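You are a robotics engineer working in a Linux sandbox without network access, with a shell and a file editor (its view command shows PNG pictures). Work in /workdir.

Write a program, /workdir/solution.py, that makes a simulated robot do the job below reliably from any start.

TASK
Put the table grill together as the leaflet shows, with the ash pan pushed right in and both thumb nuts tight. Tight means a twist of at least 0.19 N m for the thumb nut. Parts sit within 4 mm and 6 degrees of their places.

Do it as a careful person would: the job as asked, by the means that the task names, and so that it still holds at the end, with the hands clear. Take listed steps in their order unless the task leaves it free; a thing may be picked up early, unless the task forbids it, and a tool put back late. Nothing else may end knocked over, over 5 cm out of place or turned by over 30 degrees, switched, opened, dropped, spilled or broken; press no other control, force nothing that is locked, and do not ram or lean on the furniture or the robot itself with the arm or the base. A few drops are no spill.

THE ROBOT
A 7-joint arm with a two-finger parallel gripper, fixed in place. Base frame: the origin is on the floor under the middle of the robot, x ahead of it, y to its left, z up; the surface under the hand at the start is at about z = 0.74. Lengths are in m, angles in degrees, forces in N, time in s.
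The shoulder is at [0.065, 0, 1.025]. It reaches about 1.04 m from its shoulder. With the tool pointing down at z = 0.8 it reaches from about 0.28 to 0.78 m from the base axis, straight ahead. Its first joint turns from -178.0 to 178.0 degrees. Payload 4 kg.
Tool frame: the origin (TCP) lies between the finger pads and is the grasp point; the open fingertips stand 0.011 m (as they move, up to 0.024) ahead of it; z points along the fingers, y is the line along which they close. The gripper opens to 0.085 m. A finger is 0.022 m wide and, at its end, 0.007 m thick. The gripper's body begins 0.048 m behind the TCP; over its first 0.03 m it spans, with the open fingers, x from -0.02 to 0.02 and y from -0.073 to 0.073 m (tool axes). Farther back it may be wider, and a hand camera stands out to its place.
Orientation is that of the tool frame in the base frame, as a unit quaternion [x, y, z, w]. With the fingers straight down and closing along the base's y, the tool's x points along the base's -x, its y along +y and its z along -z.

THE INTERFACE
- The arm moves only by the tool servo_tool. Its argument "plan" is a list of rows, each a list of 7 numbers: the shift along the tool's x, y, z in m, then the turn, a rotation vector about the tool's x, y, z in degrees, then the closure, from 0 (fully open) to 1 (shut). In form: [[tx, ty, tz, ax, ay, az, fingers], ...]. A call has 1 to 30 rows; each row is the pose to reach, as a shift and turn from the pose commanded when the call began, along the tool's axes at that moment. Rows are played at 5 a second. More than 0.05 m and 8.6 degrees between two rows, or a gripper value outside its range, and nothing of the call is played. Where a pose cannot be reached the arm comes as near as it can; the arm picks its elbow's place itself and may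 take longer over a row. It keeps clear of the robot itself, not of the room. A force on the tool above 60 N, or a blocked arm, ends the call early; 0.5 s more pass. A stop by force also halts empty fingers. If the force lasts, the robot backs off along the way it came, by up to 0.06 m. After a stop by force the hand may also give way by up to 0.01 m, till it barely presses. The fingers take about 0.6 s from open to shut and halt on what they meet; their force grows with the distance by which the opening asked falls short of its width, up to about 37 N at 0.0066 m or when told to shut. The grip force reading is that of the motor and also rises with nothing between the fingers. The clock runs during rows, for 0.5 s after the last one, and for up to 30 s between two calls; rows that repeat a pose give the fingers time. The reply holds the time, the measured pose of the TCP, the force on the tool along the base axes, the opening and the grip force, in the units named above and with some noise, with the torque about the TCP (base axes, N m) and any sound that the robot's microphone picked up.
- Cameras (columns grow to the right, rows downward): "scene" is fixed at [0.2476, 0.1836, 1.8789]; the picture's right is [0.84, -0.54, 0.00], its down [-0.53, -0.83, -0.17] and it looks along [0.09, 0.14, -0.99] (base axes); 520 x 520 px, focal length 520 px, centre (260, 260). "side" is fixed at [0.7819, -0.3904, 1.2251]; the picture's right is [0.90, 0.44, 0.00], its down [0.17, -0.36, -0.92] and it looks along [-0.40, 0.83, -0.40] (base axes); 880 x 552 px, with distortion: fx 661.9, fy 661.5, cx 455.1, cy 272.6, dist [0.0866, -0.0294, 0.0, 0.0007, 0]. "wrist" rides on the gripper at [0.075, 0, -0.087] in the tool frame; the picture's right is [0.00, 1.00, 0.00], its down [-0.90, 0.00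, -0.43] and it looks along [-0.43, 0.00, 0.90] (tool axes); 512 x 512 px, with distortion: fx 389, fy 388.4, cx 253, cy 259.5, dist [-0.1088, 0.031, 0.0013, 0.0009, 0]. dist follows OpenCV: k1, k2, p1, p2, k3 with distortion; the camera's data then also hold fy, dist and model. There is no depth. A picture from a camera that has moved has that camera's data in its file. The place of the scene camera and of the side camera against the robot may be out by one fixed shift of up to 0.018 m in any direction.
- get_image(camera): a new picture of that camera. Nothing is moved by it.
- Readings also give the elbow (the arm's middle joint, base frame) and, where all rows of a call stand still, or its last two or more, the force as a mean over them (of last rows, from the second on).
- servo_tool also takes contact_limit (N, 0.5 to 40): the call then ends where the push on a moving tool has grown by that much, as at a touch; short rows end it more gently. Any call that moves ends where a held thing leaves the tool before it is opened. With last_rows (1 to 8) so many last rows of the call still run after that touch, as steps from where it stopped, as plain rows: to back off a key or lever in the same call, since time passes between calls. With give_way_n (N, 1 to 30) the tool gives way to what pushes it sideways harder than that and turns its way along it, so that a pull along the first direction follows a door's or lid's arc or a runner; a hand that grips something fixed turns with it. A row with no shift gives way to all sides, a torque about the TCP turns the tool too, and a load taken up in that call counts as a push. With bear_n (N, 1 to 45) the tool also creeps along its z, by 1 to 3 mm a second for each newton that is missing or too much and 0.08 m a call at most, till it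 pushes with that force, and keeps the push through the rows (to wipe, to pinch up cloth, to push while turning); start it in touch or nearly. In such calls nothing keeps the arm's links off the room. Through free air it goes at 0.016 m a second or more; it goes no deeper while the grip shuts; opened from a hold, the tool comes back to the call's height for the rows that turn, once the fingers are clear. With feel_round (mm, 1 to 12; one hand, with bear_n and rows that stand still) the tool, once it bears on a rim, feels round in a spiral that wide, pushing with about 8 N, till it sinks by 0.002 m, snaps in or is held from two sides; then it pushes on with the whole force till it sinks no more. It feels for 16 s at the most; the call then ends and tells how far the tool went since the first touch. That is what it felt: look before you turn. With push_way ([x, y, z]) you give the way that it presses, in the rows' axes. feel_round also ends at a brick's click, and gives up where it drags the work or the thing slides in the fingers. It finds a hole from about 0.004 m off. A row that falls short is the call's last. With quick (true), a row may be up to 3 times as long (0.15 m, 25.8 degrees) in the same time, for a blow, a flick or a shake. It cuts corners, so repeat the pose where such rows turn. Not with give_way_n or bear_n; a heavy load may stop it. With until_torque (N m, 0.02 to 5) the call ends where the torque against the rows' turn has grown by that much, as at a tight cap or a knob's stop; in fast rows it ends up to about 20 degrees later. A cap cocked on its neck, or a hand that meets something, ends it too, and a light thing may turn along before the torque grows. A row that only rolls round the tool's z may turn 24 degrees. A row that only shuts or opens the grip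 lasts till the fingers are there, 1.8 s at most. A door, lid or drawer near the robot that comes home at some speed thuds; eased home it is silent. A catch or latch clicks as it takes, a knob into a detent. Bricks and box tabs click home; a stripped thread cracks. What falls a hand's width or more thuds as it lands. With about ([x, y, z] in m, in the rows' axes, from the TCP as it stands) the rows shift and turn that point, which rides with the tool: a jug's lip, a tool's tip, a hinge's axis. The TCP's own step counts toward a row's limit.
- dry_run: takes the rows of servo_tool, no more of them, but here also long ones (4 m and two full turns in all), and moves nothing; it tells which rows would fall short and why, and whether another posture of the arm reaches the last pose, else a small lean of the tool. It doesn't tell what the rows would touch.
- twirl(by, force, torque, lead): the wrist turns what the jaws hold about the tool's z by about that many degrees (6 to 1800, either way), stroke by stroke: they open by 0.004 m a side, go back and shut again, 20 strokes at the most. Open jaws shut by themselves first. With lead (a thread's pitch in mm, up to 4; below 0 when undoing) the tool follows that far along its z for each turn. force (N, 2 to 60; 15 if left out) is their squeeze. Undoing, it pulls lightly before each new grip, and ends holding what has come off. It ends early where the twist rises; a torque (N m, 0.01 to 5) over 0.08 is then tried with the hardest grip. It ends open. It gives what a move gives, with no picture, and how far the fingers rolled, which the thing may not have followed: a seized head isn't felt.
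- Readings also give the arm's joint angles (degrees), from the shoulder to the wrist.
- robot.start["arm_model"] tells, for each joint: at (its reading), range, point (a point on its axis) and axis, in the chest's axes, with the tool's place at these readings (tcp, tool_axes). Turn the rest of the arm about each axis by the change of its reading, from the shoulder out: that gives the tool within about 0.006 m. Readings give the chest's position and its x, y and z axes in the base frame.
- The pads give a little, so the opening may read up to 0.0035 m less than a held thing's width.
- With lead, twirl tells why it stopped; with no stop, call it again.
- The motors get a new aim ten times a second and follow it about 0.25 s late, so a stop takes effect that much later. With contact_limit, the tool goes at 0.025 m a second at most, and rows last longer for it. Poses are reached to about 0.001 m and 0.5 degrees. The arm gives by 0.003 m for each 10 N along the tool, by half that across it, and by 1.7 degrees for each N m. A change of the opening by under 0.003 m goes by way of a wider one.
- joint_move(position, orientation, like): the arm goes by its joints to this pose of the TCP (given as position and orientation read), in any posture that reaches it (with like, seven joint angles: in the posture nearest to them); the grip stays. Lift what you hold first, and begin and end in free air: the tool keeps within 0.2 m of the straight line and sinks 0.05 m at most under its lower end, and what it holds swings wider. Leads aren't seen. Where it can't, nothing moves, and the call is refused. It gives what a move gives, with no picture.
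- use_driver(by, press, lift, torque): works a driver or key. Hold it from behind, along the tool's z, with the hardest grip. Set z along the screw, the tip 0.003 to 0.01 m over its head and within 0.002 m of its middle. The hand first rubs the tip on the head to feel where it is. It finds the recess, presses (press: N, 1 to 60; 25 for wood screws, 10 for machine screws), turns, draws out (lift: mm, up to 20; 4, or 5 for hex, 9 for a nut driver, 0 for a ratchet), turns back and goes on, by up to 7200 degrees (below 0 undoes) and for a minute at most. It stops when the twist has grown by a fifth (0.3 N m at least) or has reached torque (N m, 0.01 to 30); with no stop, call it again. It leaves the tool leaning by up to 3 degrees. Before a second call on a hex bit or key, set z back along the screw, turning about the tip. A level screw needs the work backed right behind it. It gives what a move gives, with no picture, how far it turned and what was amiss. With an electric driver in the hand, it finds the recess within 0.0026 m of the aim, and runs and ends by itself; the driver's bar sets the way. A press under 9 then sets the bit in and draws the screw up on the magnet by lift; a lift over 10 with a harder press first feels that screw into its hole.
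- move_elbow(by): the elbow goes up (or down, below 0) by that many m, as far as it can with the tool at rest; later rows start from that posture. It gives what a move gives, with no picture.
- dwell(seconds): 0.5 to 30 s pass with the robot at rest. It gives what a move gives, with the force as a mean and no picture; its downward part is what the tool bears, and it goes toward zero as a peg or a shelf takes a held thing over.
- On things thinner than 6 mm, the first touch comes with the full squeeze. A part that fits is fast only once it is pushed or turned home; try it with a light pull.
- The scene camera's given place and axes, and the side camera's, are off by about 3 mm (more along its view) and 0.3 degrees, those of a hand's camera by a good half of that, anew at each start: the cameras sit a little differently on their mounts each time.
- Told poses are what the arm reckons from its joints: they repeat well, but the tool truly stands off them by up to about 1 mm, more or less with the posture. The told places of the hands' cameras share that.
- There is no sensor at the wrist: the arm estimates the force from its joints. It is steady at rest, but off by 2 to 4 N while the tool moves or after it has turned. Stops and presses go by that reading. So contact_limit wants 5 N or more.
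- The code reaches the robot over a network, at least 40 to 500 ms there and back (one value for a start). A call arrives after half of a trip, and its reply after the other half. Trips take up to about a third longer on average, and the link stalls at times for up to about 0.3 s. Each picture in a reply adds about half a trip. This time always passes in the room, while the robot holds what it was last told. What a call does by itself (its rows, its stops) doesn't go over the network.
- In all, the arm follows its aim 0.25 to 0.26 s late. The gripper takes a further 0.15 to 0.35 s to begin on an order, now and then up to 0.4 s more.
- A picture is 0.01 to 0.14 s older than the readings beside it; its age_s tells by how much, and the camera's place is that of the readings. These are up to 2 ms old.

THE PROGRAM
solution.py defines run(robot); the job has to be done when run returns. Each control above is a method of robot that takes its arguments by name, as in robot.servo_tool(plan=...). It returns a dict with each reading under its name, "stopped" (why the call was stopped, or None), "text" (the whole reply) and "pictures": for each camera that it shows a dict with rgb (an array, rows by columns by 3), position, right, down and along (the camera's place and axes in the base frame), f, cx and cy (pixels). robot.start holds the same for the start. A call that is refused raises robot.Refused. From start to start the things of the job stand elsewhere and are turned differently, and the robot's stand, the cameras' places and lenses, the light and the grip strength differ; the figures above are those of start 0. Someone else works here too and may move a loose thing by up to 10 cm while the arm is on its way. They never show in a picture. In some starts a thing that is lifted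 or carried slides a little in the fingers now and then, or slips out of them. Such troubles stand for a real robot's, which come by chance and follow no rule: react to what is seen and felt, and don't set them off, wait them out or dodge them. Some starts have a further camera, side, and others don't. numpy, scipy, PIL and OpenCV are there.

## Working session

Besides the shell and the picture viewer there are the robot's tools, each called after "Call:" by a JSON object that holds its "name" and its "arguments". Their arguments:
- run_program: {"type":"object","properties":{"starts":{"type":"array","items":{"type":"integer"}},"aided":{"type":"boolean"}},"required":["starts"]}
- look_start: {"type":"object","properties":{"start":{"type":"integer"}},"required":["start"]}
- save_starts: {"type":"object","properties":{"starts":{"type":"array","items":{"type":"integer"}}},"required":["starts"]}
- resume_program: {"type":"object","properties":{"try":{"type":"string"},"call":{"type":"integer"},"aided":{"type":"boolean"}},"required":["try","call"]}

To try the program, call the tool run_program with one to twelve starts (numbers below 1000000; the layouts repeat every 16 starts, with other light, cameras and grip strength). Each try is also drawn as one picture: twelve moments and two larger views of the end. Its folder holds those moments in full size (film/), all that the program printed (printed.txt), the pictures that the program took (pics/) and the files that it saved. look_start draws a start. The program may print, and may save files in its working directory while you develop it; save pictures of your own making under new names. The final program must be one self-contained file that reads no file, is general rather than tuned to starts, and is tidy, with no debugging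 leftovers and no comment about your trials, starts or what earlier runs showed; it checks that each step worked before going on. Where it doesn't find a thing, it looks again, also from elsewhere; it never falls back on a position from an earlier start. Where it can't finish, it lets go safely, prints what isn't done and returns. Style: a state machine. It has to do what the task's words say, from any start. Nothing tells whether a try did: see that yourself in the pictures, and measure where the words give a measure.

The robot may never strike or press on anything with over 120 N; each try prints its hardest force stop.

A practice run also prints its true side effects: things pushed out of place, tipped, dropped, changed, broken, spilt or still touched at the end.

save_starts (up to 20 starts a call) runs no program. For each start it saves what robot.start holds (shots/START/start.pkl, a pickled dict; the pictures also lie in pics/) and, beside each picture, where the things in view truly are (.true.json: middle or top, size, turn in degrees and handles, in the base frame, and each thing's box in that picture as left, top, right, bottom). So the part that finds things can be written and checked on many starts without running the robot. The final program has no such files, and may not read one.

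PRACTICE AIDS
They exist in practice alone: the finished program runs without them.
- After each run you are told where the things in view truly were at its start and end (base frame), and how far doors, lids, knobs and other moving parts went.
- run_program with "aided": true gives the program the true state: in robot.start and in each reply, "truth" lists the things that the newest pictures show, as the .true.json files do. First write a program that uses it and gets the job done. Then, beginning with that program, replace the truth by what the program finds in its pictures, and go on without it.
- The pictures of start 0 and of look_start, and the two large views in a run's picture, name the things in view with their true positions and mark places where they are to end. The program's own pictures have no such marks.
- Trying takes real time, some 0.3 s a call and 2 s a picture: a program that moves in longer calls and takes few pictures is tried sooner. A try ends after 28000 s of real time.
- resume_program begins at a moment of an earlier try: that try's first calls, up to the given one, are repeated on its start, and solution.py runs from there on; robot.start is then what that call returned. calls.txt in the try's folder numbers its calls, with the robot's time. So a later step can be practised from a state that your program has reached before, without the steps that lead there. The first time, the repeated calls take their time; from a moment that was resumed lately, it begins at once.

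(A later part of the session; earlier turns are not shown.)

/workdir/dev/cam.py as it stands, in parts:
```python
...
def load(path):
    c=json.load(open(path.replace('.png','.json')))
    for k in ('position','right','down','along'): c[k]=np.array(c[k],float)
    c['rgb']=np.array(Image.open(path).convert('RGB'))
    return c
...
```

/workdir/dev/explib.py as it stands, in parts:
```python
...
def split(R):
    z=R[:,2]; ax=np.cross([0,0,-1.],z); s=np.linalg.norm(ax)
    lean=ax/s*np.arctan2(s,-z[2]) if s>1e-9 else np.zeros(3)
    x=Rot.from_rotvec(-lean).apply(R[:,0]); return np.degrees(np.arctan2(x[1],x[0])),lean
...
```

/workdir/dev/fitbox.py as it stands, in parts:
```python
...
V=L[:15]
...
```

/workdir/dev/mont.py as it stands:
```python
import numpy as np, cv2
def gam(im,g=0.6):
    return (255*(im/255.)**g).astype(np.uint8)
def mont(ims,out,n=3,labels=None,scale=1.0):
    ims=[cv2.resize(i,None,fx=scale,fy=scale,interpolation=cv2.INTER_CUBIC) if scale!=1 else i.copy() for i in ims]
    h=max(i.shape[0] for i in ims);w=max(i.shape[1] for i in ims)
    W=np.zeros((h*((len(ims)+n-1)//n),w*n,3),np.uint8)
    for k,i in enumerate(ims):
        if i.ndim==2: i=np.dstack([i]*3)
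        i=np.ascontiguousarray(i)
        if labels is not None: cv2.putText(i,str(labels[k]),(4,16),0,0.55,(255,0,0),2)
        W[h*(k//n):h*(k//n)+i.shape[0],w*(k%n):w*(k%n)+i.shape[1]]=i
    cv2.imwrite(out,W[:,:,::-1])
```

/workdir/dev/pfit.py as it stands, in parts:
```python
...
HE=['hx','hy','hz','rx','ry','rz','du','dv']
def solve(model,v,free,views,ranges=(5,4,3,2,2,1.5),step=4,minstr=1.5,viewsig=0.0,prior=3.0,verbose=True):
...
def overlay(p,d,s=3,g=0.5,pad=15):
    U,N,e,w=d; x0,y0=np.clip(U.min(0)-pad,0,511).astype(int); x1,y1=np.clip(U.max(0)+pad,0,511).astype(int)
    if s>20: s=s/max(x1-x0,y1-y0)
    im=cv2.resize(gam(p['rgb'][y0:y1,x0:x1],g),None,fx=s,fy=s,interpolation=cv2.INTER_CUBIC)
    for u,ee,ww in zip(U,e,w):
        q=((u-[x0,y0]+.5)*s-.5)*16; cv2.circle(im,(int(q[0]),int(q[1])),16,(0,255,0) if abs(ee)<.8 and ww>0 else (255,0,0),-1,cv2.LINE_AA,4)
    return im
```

View /tmp/m0.png

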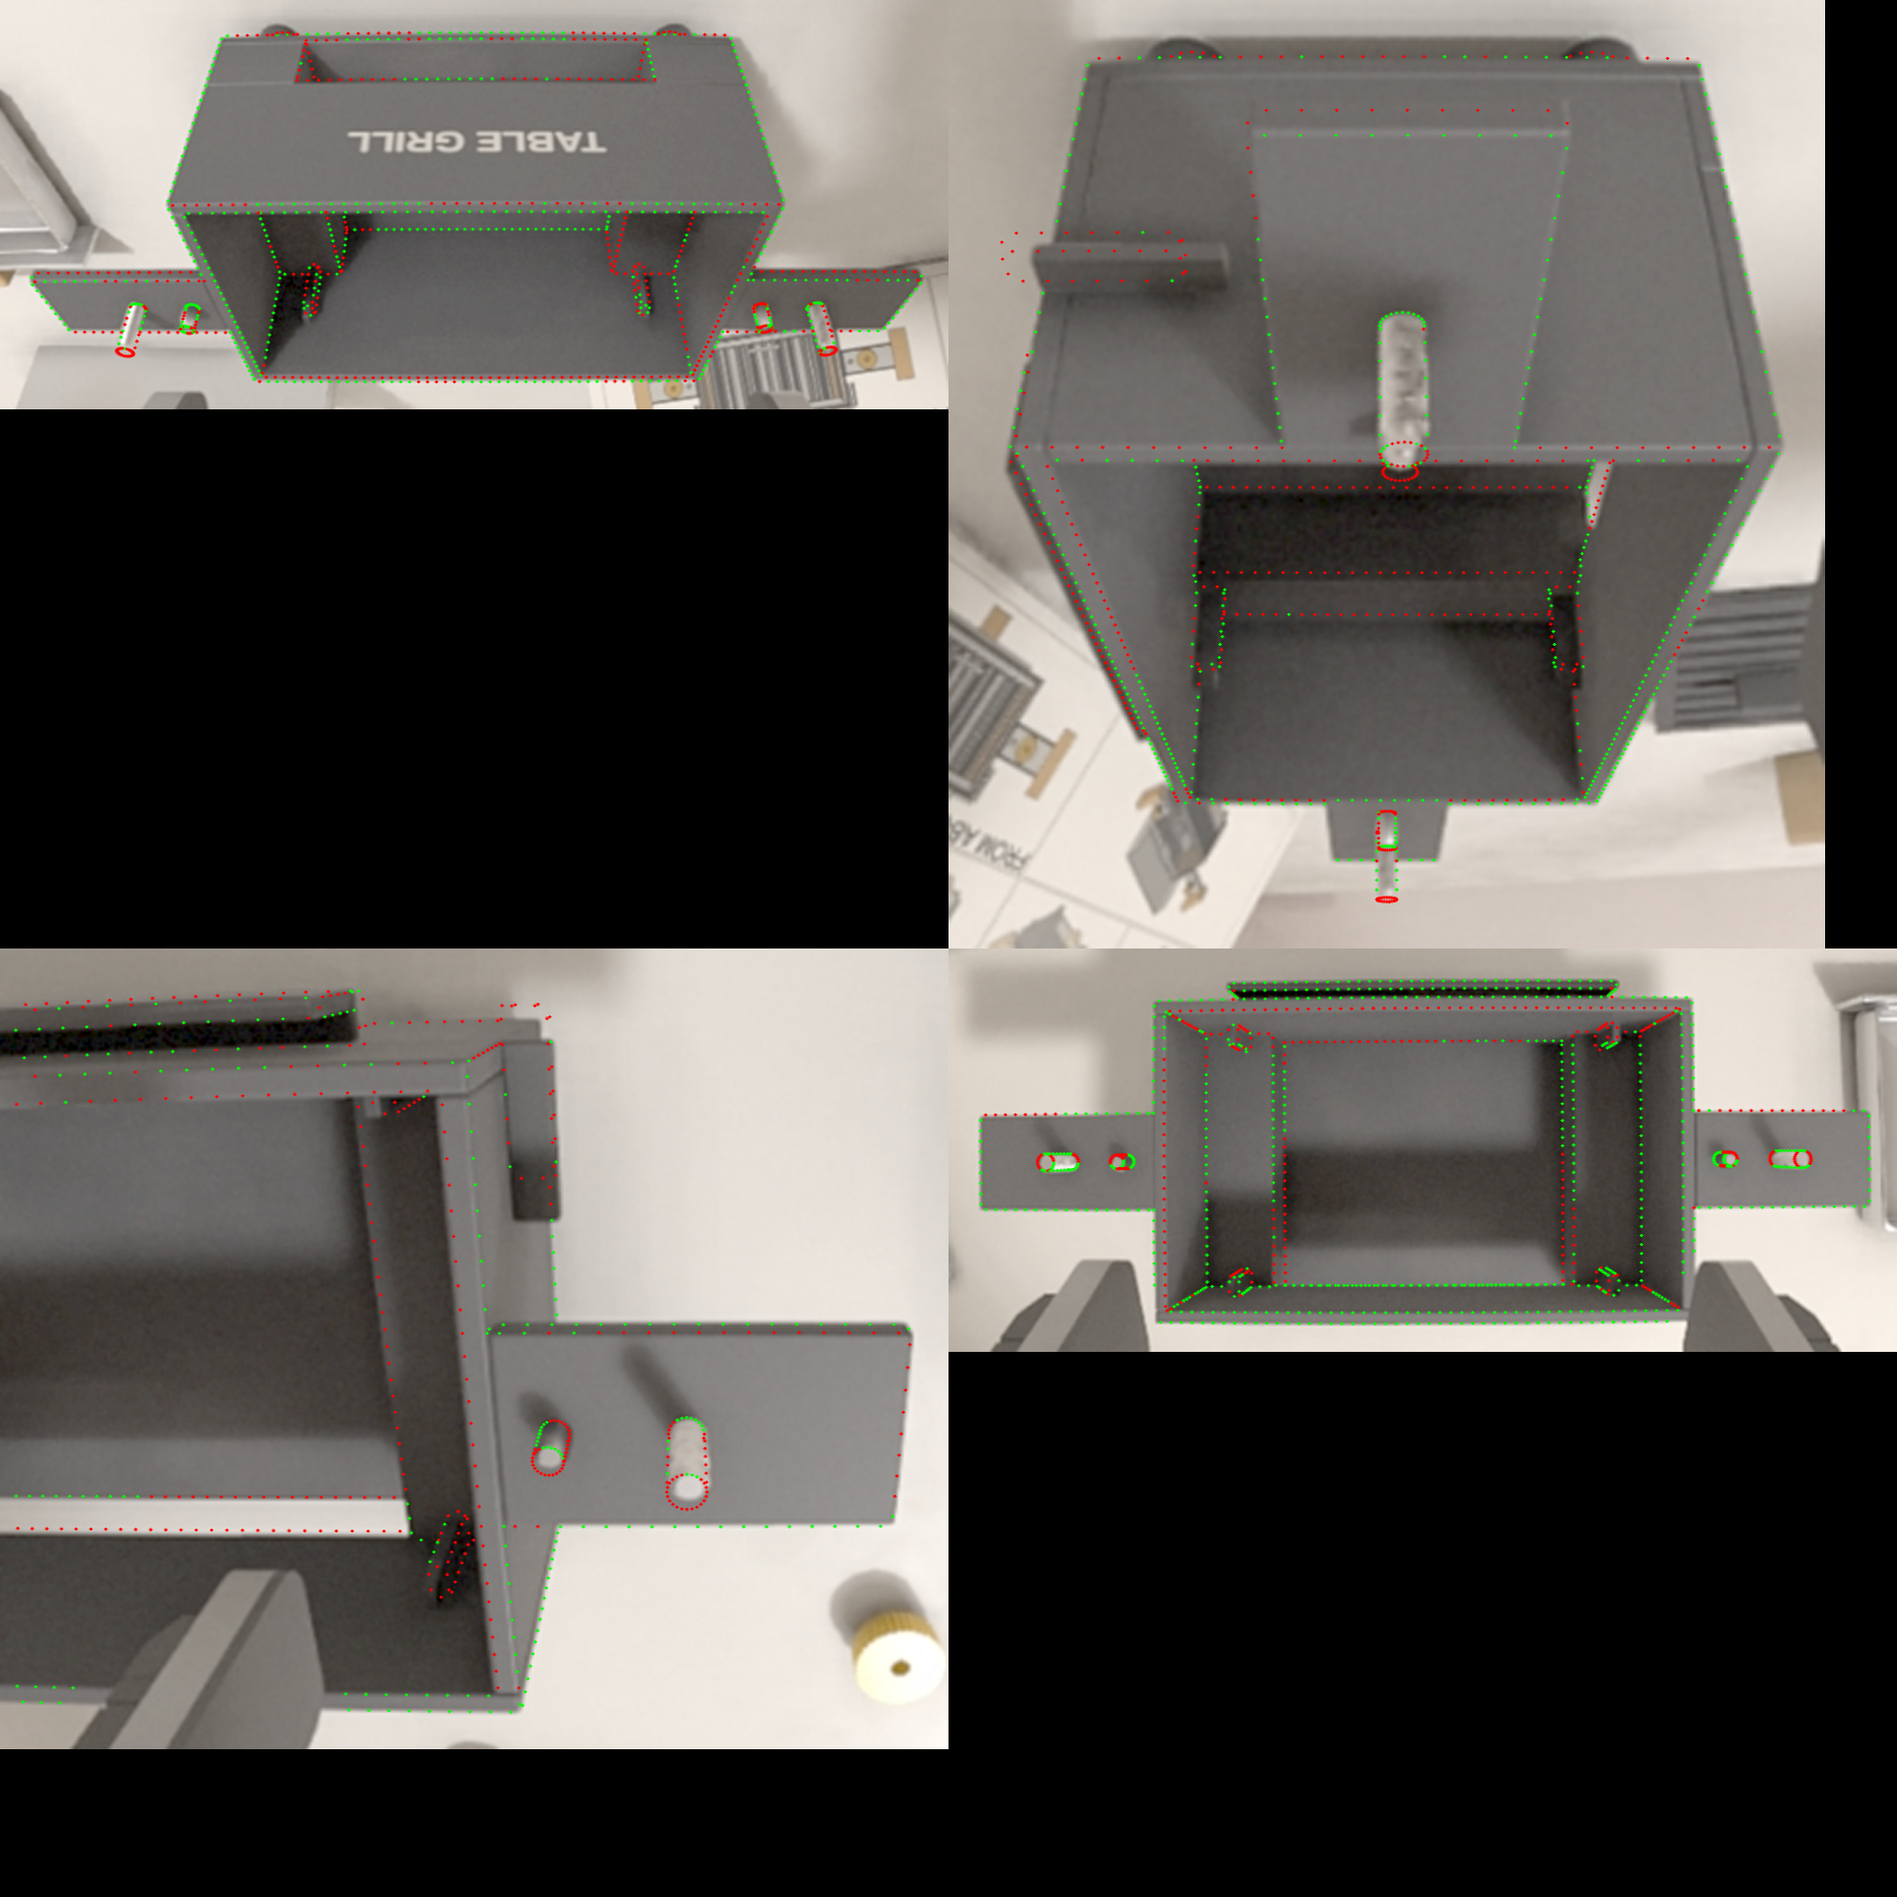

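```bash
cd /workdir/dev && cat > t.py <<'E'
from fitbox import *
v=pickle.load(open('vbox.pkl','rb'))
v.update(Z=0,H=104,z0=16,zf=20,bz0=100,bz1=104,shy0=30,shy1=60,shz0=70,shz1=74,zs=45,zl=49,zr=76,stz=122,pz=112,rz0=70,rz1=92)
dims='a b ai bi z0 zf H zs sx zl rlx ry0 ry1 rz0 rz1 bx bw bz0 bz1 shx shy0 shy1 shz0 shz1 r0 r1 riy zr fx fy fr stx str_ stz px pr pz'.split()
v,d=solve(box,v,['X','Y','yaw','hx','hy','hz','rx','ry','rz'],V,(4,3,2))
v,d=solve(box,v,['X','Y','yaw','hx','hy','hz','rx','ry','rz']+dims,V,(4,3,3,2,2,1.5,1.5),step=2.5)
mont([overlay(V[i],d[i],950,.4) for i in (1,12,13,6)],'/tmp/m0.png',2)
pickle.dump(v,open('vbox2.pkl','wb'))
E
time python3 t.py
```

```text
mad 0.48 X=435.54(0.02) Y=479.59(0.02) yaw=-56.86(0.01) hx=-1.35(0.06) hy=0.40(0.06) hz=-0.96(0.05) rx=-0.09(0.01) ry=0.05(0.01) rz=-0.11(0.02)
mad 0.29 X=435.56(0.02) Y=479.27(0.02) yaw=-56.72(0.01) hx=-1.12(0.05) hy=0.28(0.05) hz=-0.04(0.09) rx=-0.06(0.01) ry=-0.06(0.01) rz=-0.27(0.01) a=99.58(0.03) b=59.76(0.03) ai=95.08(0.03) bi=54.93(0.03) z0=17.35(0.13) zf=21.51(0.11) H=104.16(0.06) zs=48.11(0.18) sx=65.97(0.04) zl=49.95(0.09) rlx=74.33(0.14) ry0=65.85(0.07) ry1=68.73(0.06) rz0=72.14(0.50) rz1=93.78(0.14) bx=167.93(0.06) bw=17.78(0.03) bz0=99.53(0.11) bz1=103.86(0.07) shx=108.63(0.08) shy0=28.29(0.14) shy1=59.82(0.13) shz0=70.89(0.24) shz1=73.82(0.20) r0=76.06(0.08) r1=78.95(0.08) riy=48.07(0.09) zr=77.12(0.26) fx=81.84(0.29) fy=43.78(0.27) fr=8.84(0.25) stx=132.13(0.06) str_=3.10(0.03) stz=120.96(0.14) px=109.93(0.06) pr=1.88(0.04) pz=112.63(0.11)
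real	0m10.830s
user	0m11.711s
sys	0m0.216s
```

View /tmp/m0.png

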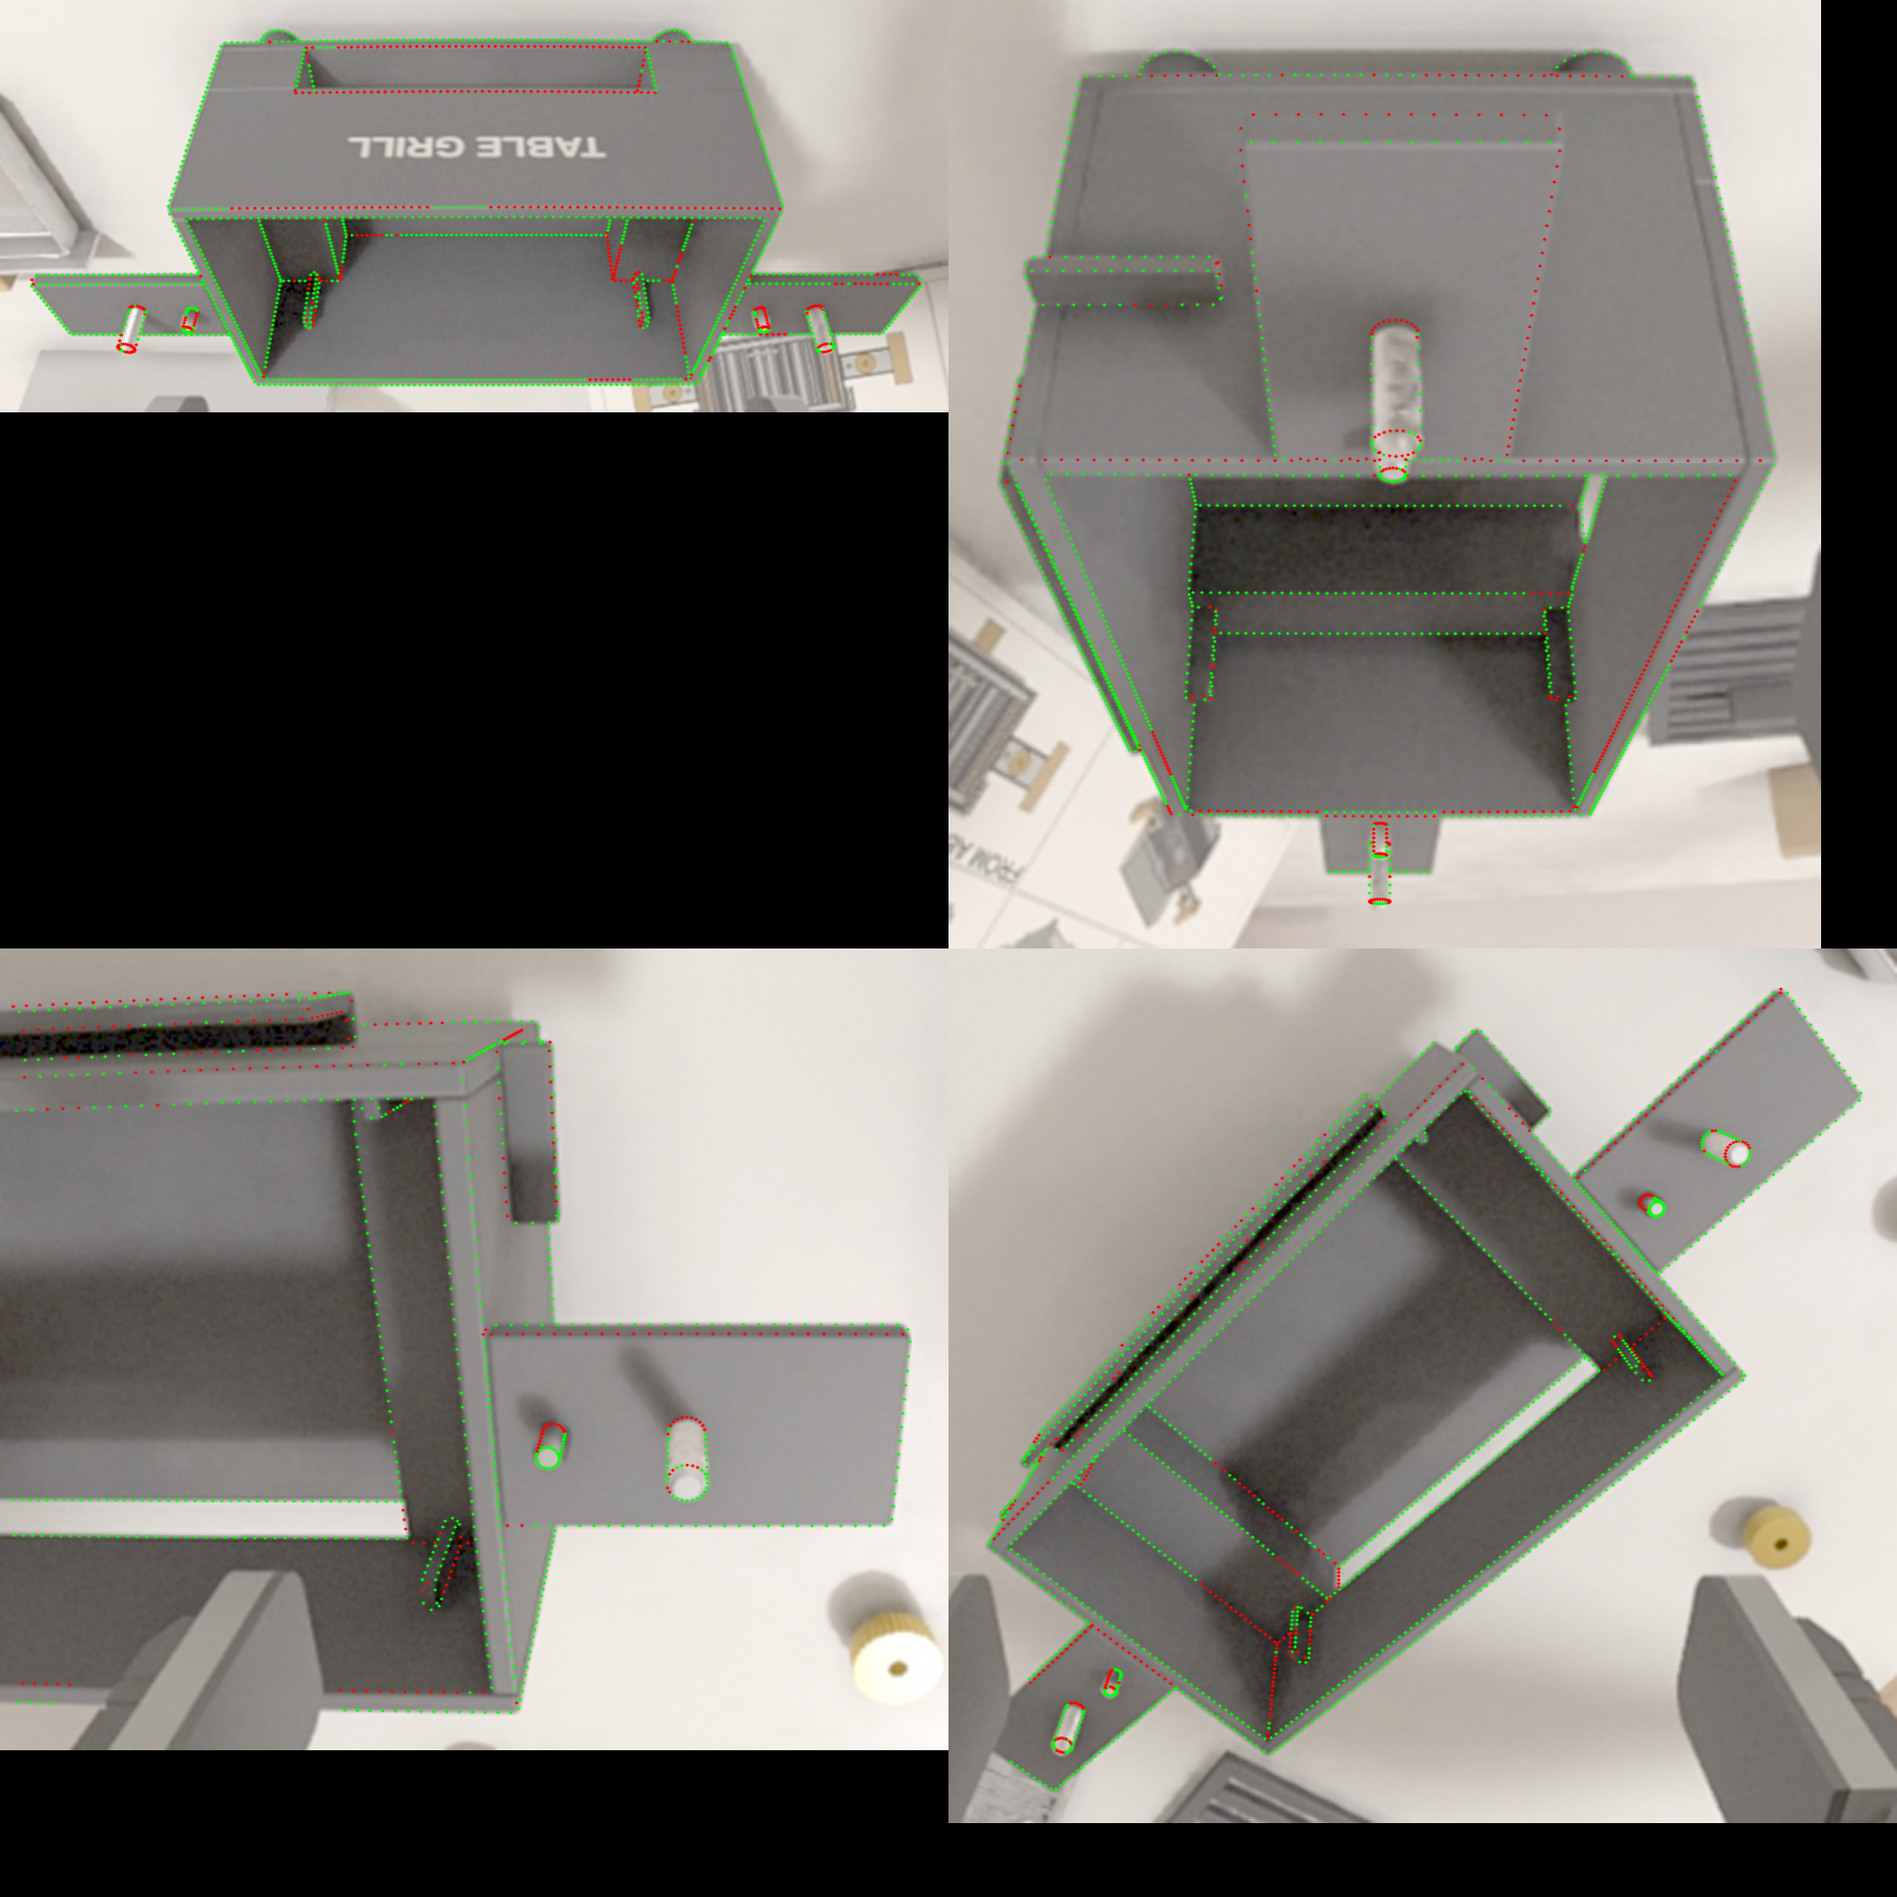

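```bash
cd /workdir/dev && cat > fitparts.py <<'E'
from pfit import *
L=pickle.load(open('/workdir/dev/log0.pkl','rb'))
vb=pickle.load(open('vbox2.pkl','rb')); he={k:vb[k] for k in HE}
def G(v): return type('o',(),v)
def pan(v):
    g=G(v); return [(-g.a,g.a,g.y0,g.y1,0,g.t),(-g.a,-g.a+g.w,g.y0,g.y1,0,g.h),(g.a-g.w,g.a,g.y0,g.y1,0,g.h),(-g.a,g.a,g.y1-g.w,g.y1,0,g.h),(-g.a,g.a,g.y0,g.y0+g.w,0,g.h),
       (-74,74,g.f0,g.y0,0,g.fh),(-g.k,g.k,g.k0,g.f0,g.kz0,g.kz1)],[]
def handle(v):
    g=G(v); return [(-43,g.x0,-g.w,g.w,0,g.t),(g.x0,43,-g.W,g.W,0,g.t),(g.x1,g.x2,-g.W2,g.W2,g.t,g.h)],[(g.h1,0,-g.r1,0,g.t),(g.h2,0,-g.r2,0,g.t)]
def nut(v):
    g=G(v); return [(0,.1,0,.1,5,5.1)],[(0,0,g.r,g.z0,g.z1),(0,0,g.rc,0,g.z0),(0,0,-g.rh,0,g.z1)]
def brick(v):
    g=G(v); return [(-g.a,g.a,-g.b,g.b,0,g.h)],[]
def grate(v):
    g=G(v); return [(-g.a,g.a,s*g.bi,s*g.b,0,g.h) for s in (1,-1)]+[(s*g.ai,s*g.a,-g.bi,g.bi,0,g.h) for s in (1,-1)]+[(k*g.p-g.w,k*g.p+g.w,-g.bi,g.bi,0,g.h) for k in range(-3,4)]+[(-g.t,g.t,-g.tw,g.tw,g.h,g.th)],[]
def grid(v):
    g=G(v); return [(-g.a,g.a,s*g.bi,s*g.b,0,g.h) for s in (1,-1)]+[(k*g.p-g.w,k*g.p+g.w,-g.bi,g.bi,g.z0,g.h) for k in np.arange(-6.5,7)]+[(-g.tw,g.tw,s*g.t0,s*g.t1,g.h,g.th) for s in(1,-1)],[]
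def shield(v):
    g=G(v); return [(-g.a,g.a,g.b-g.t,g.b,0,g.h)]+[(s*(g.a-g.t),s*g.a,-g.b,g.b,0,g.h) for s in(1,-1)],[]
P=dict(pan=(pan,dict(X=621,Y=260,yaw=125,a=64,y0=-44,y1=70,t=2,w=3,h=20,f0=-47,fh=28,k=13,k0=-70,kz0=6,kz1=24),range(15,22)),
 handle=(handle,dict(X=526,Y=104,yaw=-79,x0=21,w=15,t=4,W=35,W2=35,x1=21,x2=43,h=24,h1=-35,h2=-13,r1=3.5,r2=3.5),range(24,34)),
 nut=(nut,dict(X=442,Y=250,yaw=0,r=13.5,z0=6,z1=16,rc=8,rh=3),range(34,39)),
 brick=(brick,dict(X=420,Y=148,yaw=-72,a=7,b=53,h=46),range(39,44)),
 grate=(grate,dict(X=156,Y=596,yaw=-46,a=74,b=53,ai=66,bi=44,h=8,p=18,w=4.5,t=4,tw=20,th=26),range(44,51)),
 grid=(grid,dict(X=210,Y=745,yaw=-36,a=93,b=53,bi=48,h=5,z0=1,p=13.8,w=2,tw=20,t0=40,t1=44,th=28),(51,53,54)),
 shield=(shield,dict(X=738,Y=431,yaw=121,a=105,b=17.5,t=1.5,h=95),(22,23)))
if __name__=='__main__':
  ims=[]
  for n in sys.argv[1:]:
    m,v,I=P[n]; V=[L[i] for i in I]; dims=[k for k in v if k not in('X','Y','yaw')]; v={**v,**he}; print(n)
    v,d=solve(m,v,['X','Y','yaw'],V,(4,3,2),step=3)
    v,d=solve(m,v,['X','Y','yaw']+dims,V,(5,4,3,3,2,2,1.5),step=2.5)
    ims+=[overlay(V[i],d[i],600,.7) for i in np.linspace(0,len(V)-1,3).round().astype(int)]
  mont(ims,'/tmp/m0.png',3)
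E
python3 fitparts.py pan handle nut; cp /tmp/m0.png /tmp/m1.png; python3 fitparts.py brick grate grid shield
```

```text
pan
mad 0.9 X=620.93(0.04) Y=259.66(0.04) yaw=125.35(0.04)
mad 0.46 X=620.62(1.10) Y=259.26(0.77) yaw=124.85(0.03) a=63.98(0.04) y0=-44.10(1.34) y1=69.10(1.34) t=2.00(3.00) w=2.53(0.05) h=19.24(0.05) f0=-45.71(1.34) fh=26.88(0.11) k=13.53(0.12) k0=-69.81(1.35) kz0=3.22(0.44) kz1=21.27(0.16)
handle
mad 0.8 X=526.61(0.05) Y=104.28(0.04) yaw=-79.27(0.09)
mad 0.38 X=526.13(0.03) Y=104.51(0.05) yaw=-79.21(0.04) x0=21.42(0.09) w=14.06(0.03) t=3.49(0.04) W=34.77(0.08) W2=34.24(0.06) x1=22.33(0.07) x2=42.71(0.07) h=22.26(0.06) h1=-34.53(0.09) h2=-12.54(0.09) r1=3.31(0.05) r2=3.33(0.05)
nut
mad 0.7 X=442.14(0.08) Y=250.60(0.09) yaw=0.00(3.00)
mad 0.31 X=442.24(0.08) Y=250.42(0.07) yaw=0.00(3.00) r=12.84(0.07) z0=5.30(0.27) z1=15.63(0.12) rc=6.38(0.46) rh=2.87(0.09)
brick
mad 0.72 X=420.37(0.08) Y=148.06(0.06) yaw=-71.98(0.10)
mad 0.38 X=419.92(0.07) Y=147.91(0.05) yaw=-71.65(0.07) a=6.88(0.05) b=52.50(0.08) h=43.51(0.11)
grate
mad 0.99 X=156.30(0.03) Y=595.86(0.03) yaw=-46.21(0.03)
mad 0.34 X=156.09(0.02) Y=596.05(0.02) yaw=-46.07(0.02) a=73.58(0.04) b=52.60(0.04) ai=65.23(0.03) bi=44.20(0.04) h=7.37(0.03) p=17.37(0.01) w=4.29(0.02) t=3.94(0.07) tw=19.85(0.10) th=25.08(0.13)
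grid
mad 0.8 X=209.87(0.04) Y=744.54(0.05) yaw=-35.86(0.05)
mad 0.62 X=210.19(0.05) Y=744.84(0.05) yaw=-35.86(0.04) a=93.72(0.46) b=52.26(0.07) bi=48.14(0.08) h=5.10(0.06) z0=1.02(0.09) p=13.80(0.01) w=1.81(0.04) tw=19.76(0.19) t0=39.66(0.11) t1=44.30(0.14) th=27.73(0.17)
shield
mad 0.24 X=738.22(0.07) Y=430.91(0.06) yaw=121.52(0.04)
mad 0.15 X=738.09(0.13) Y=431.01(0.08) yaw=121.47(0.04) a=104.79(0.07) b=17.53(0.14) t=1.86(0.14) h=94.87(0.11)
```

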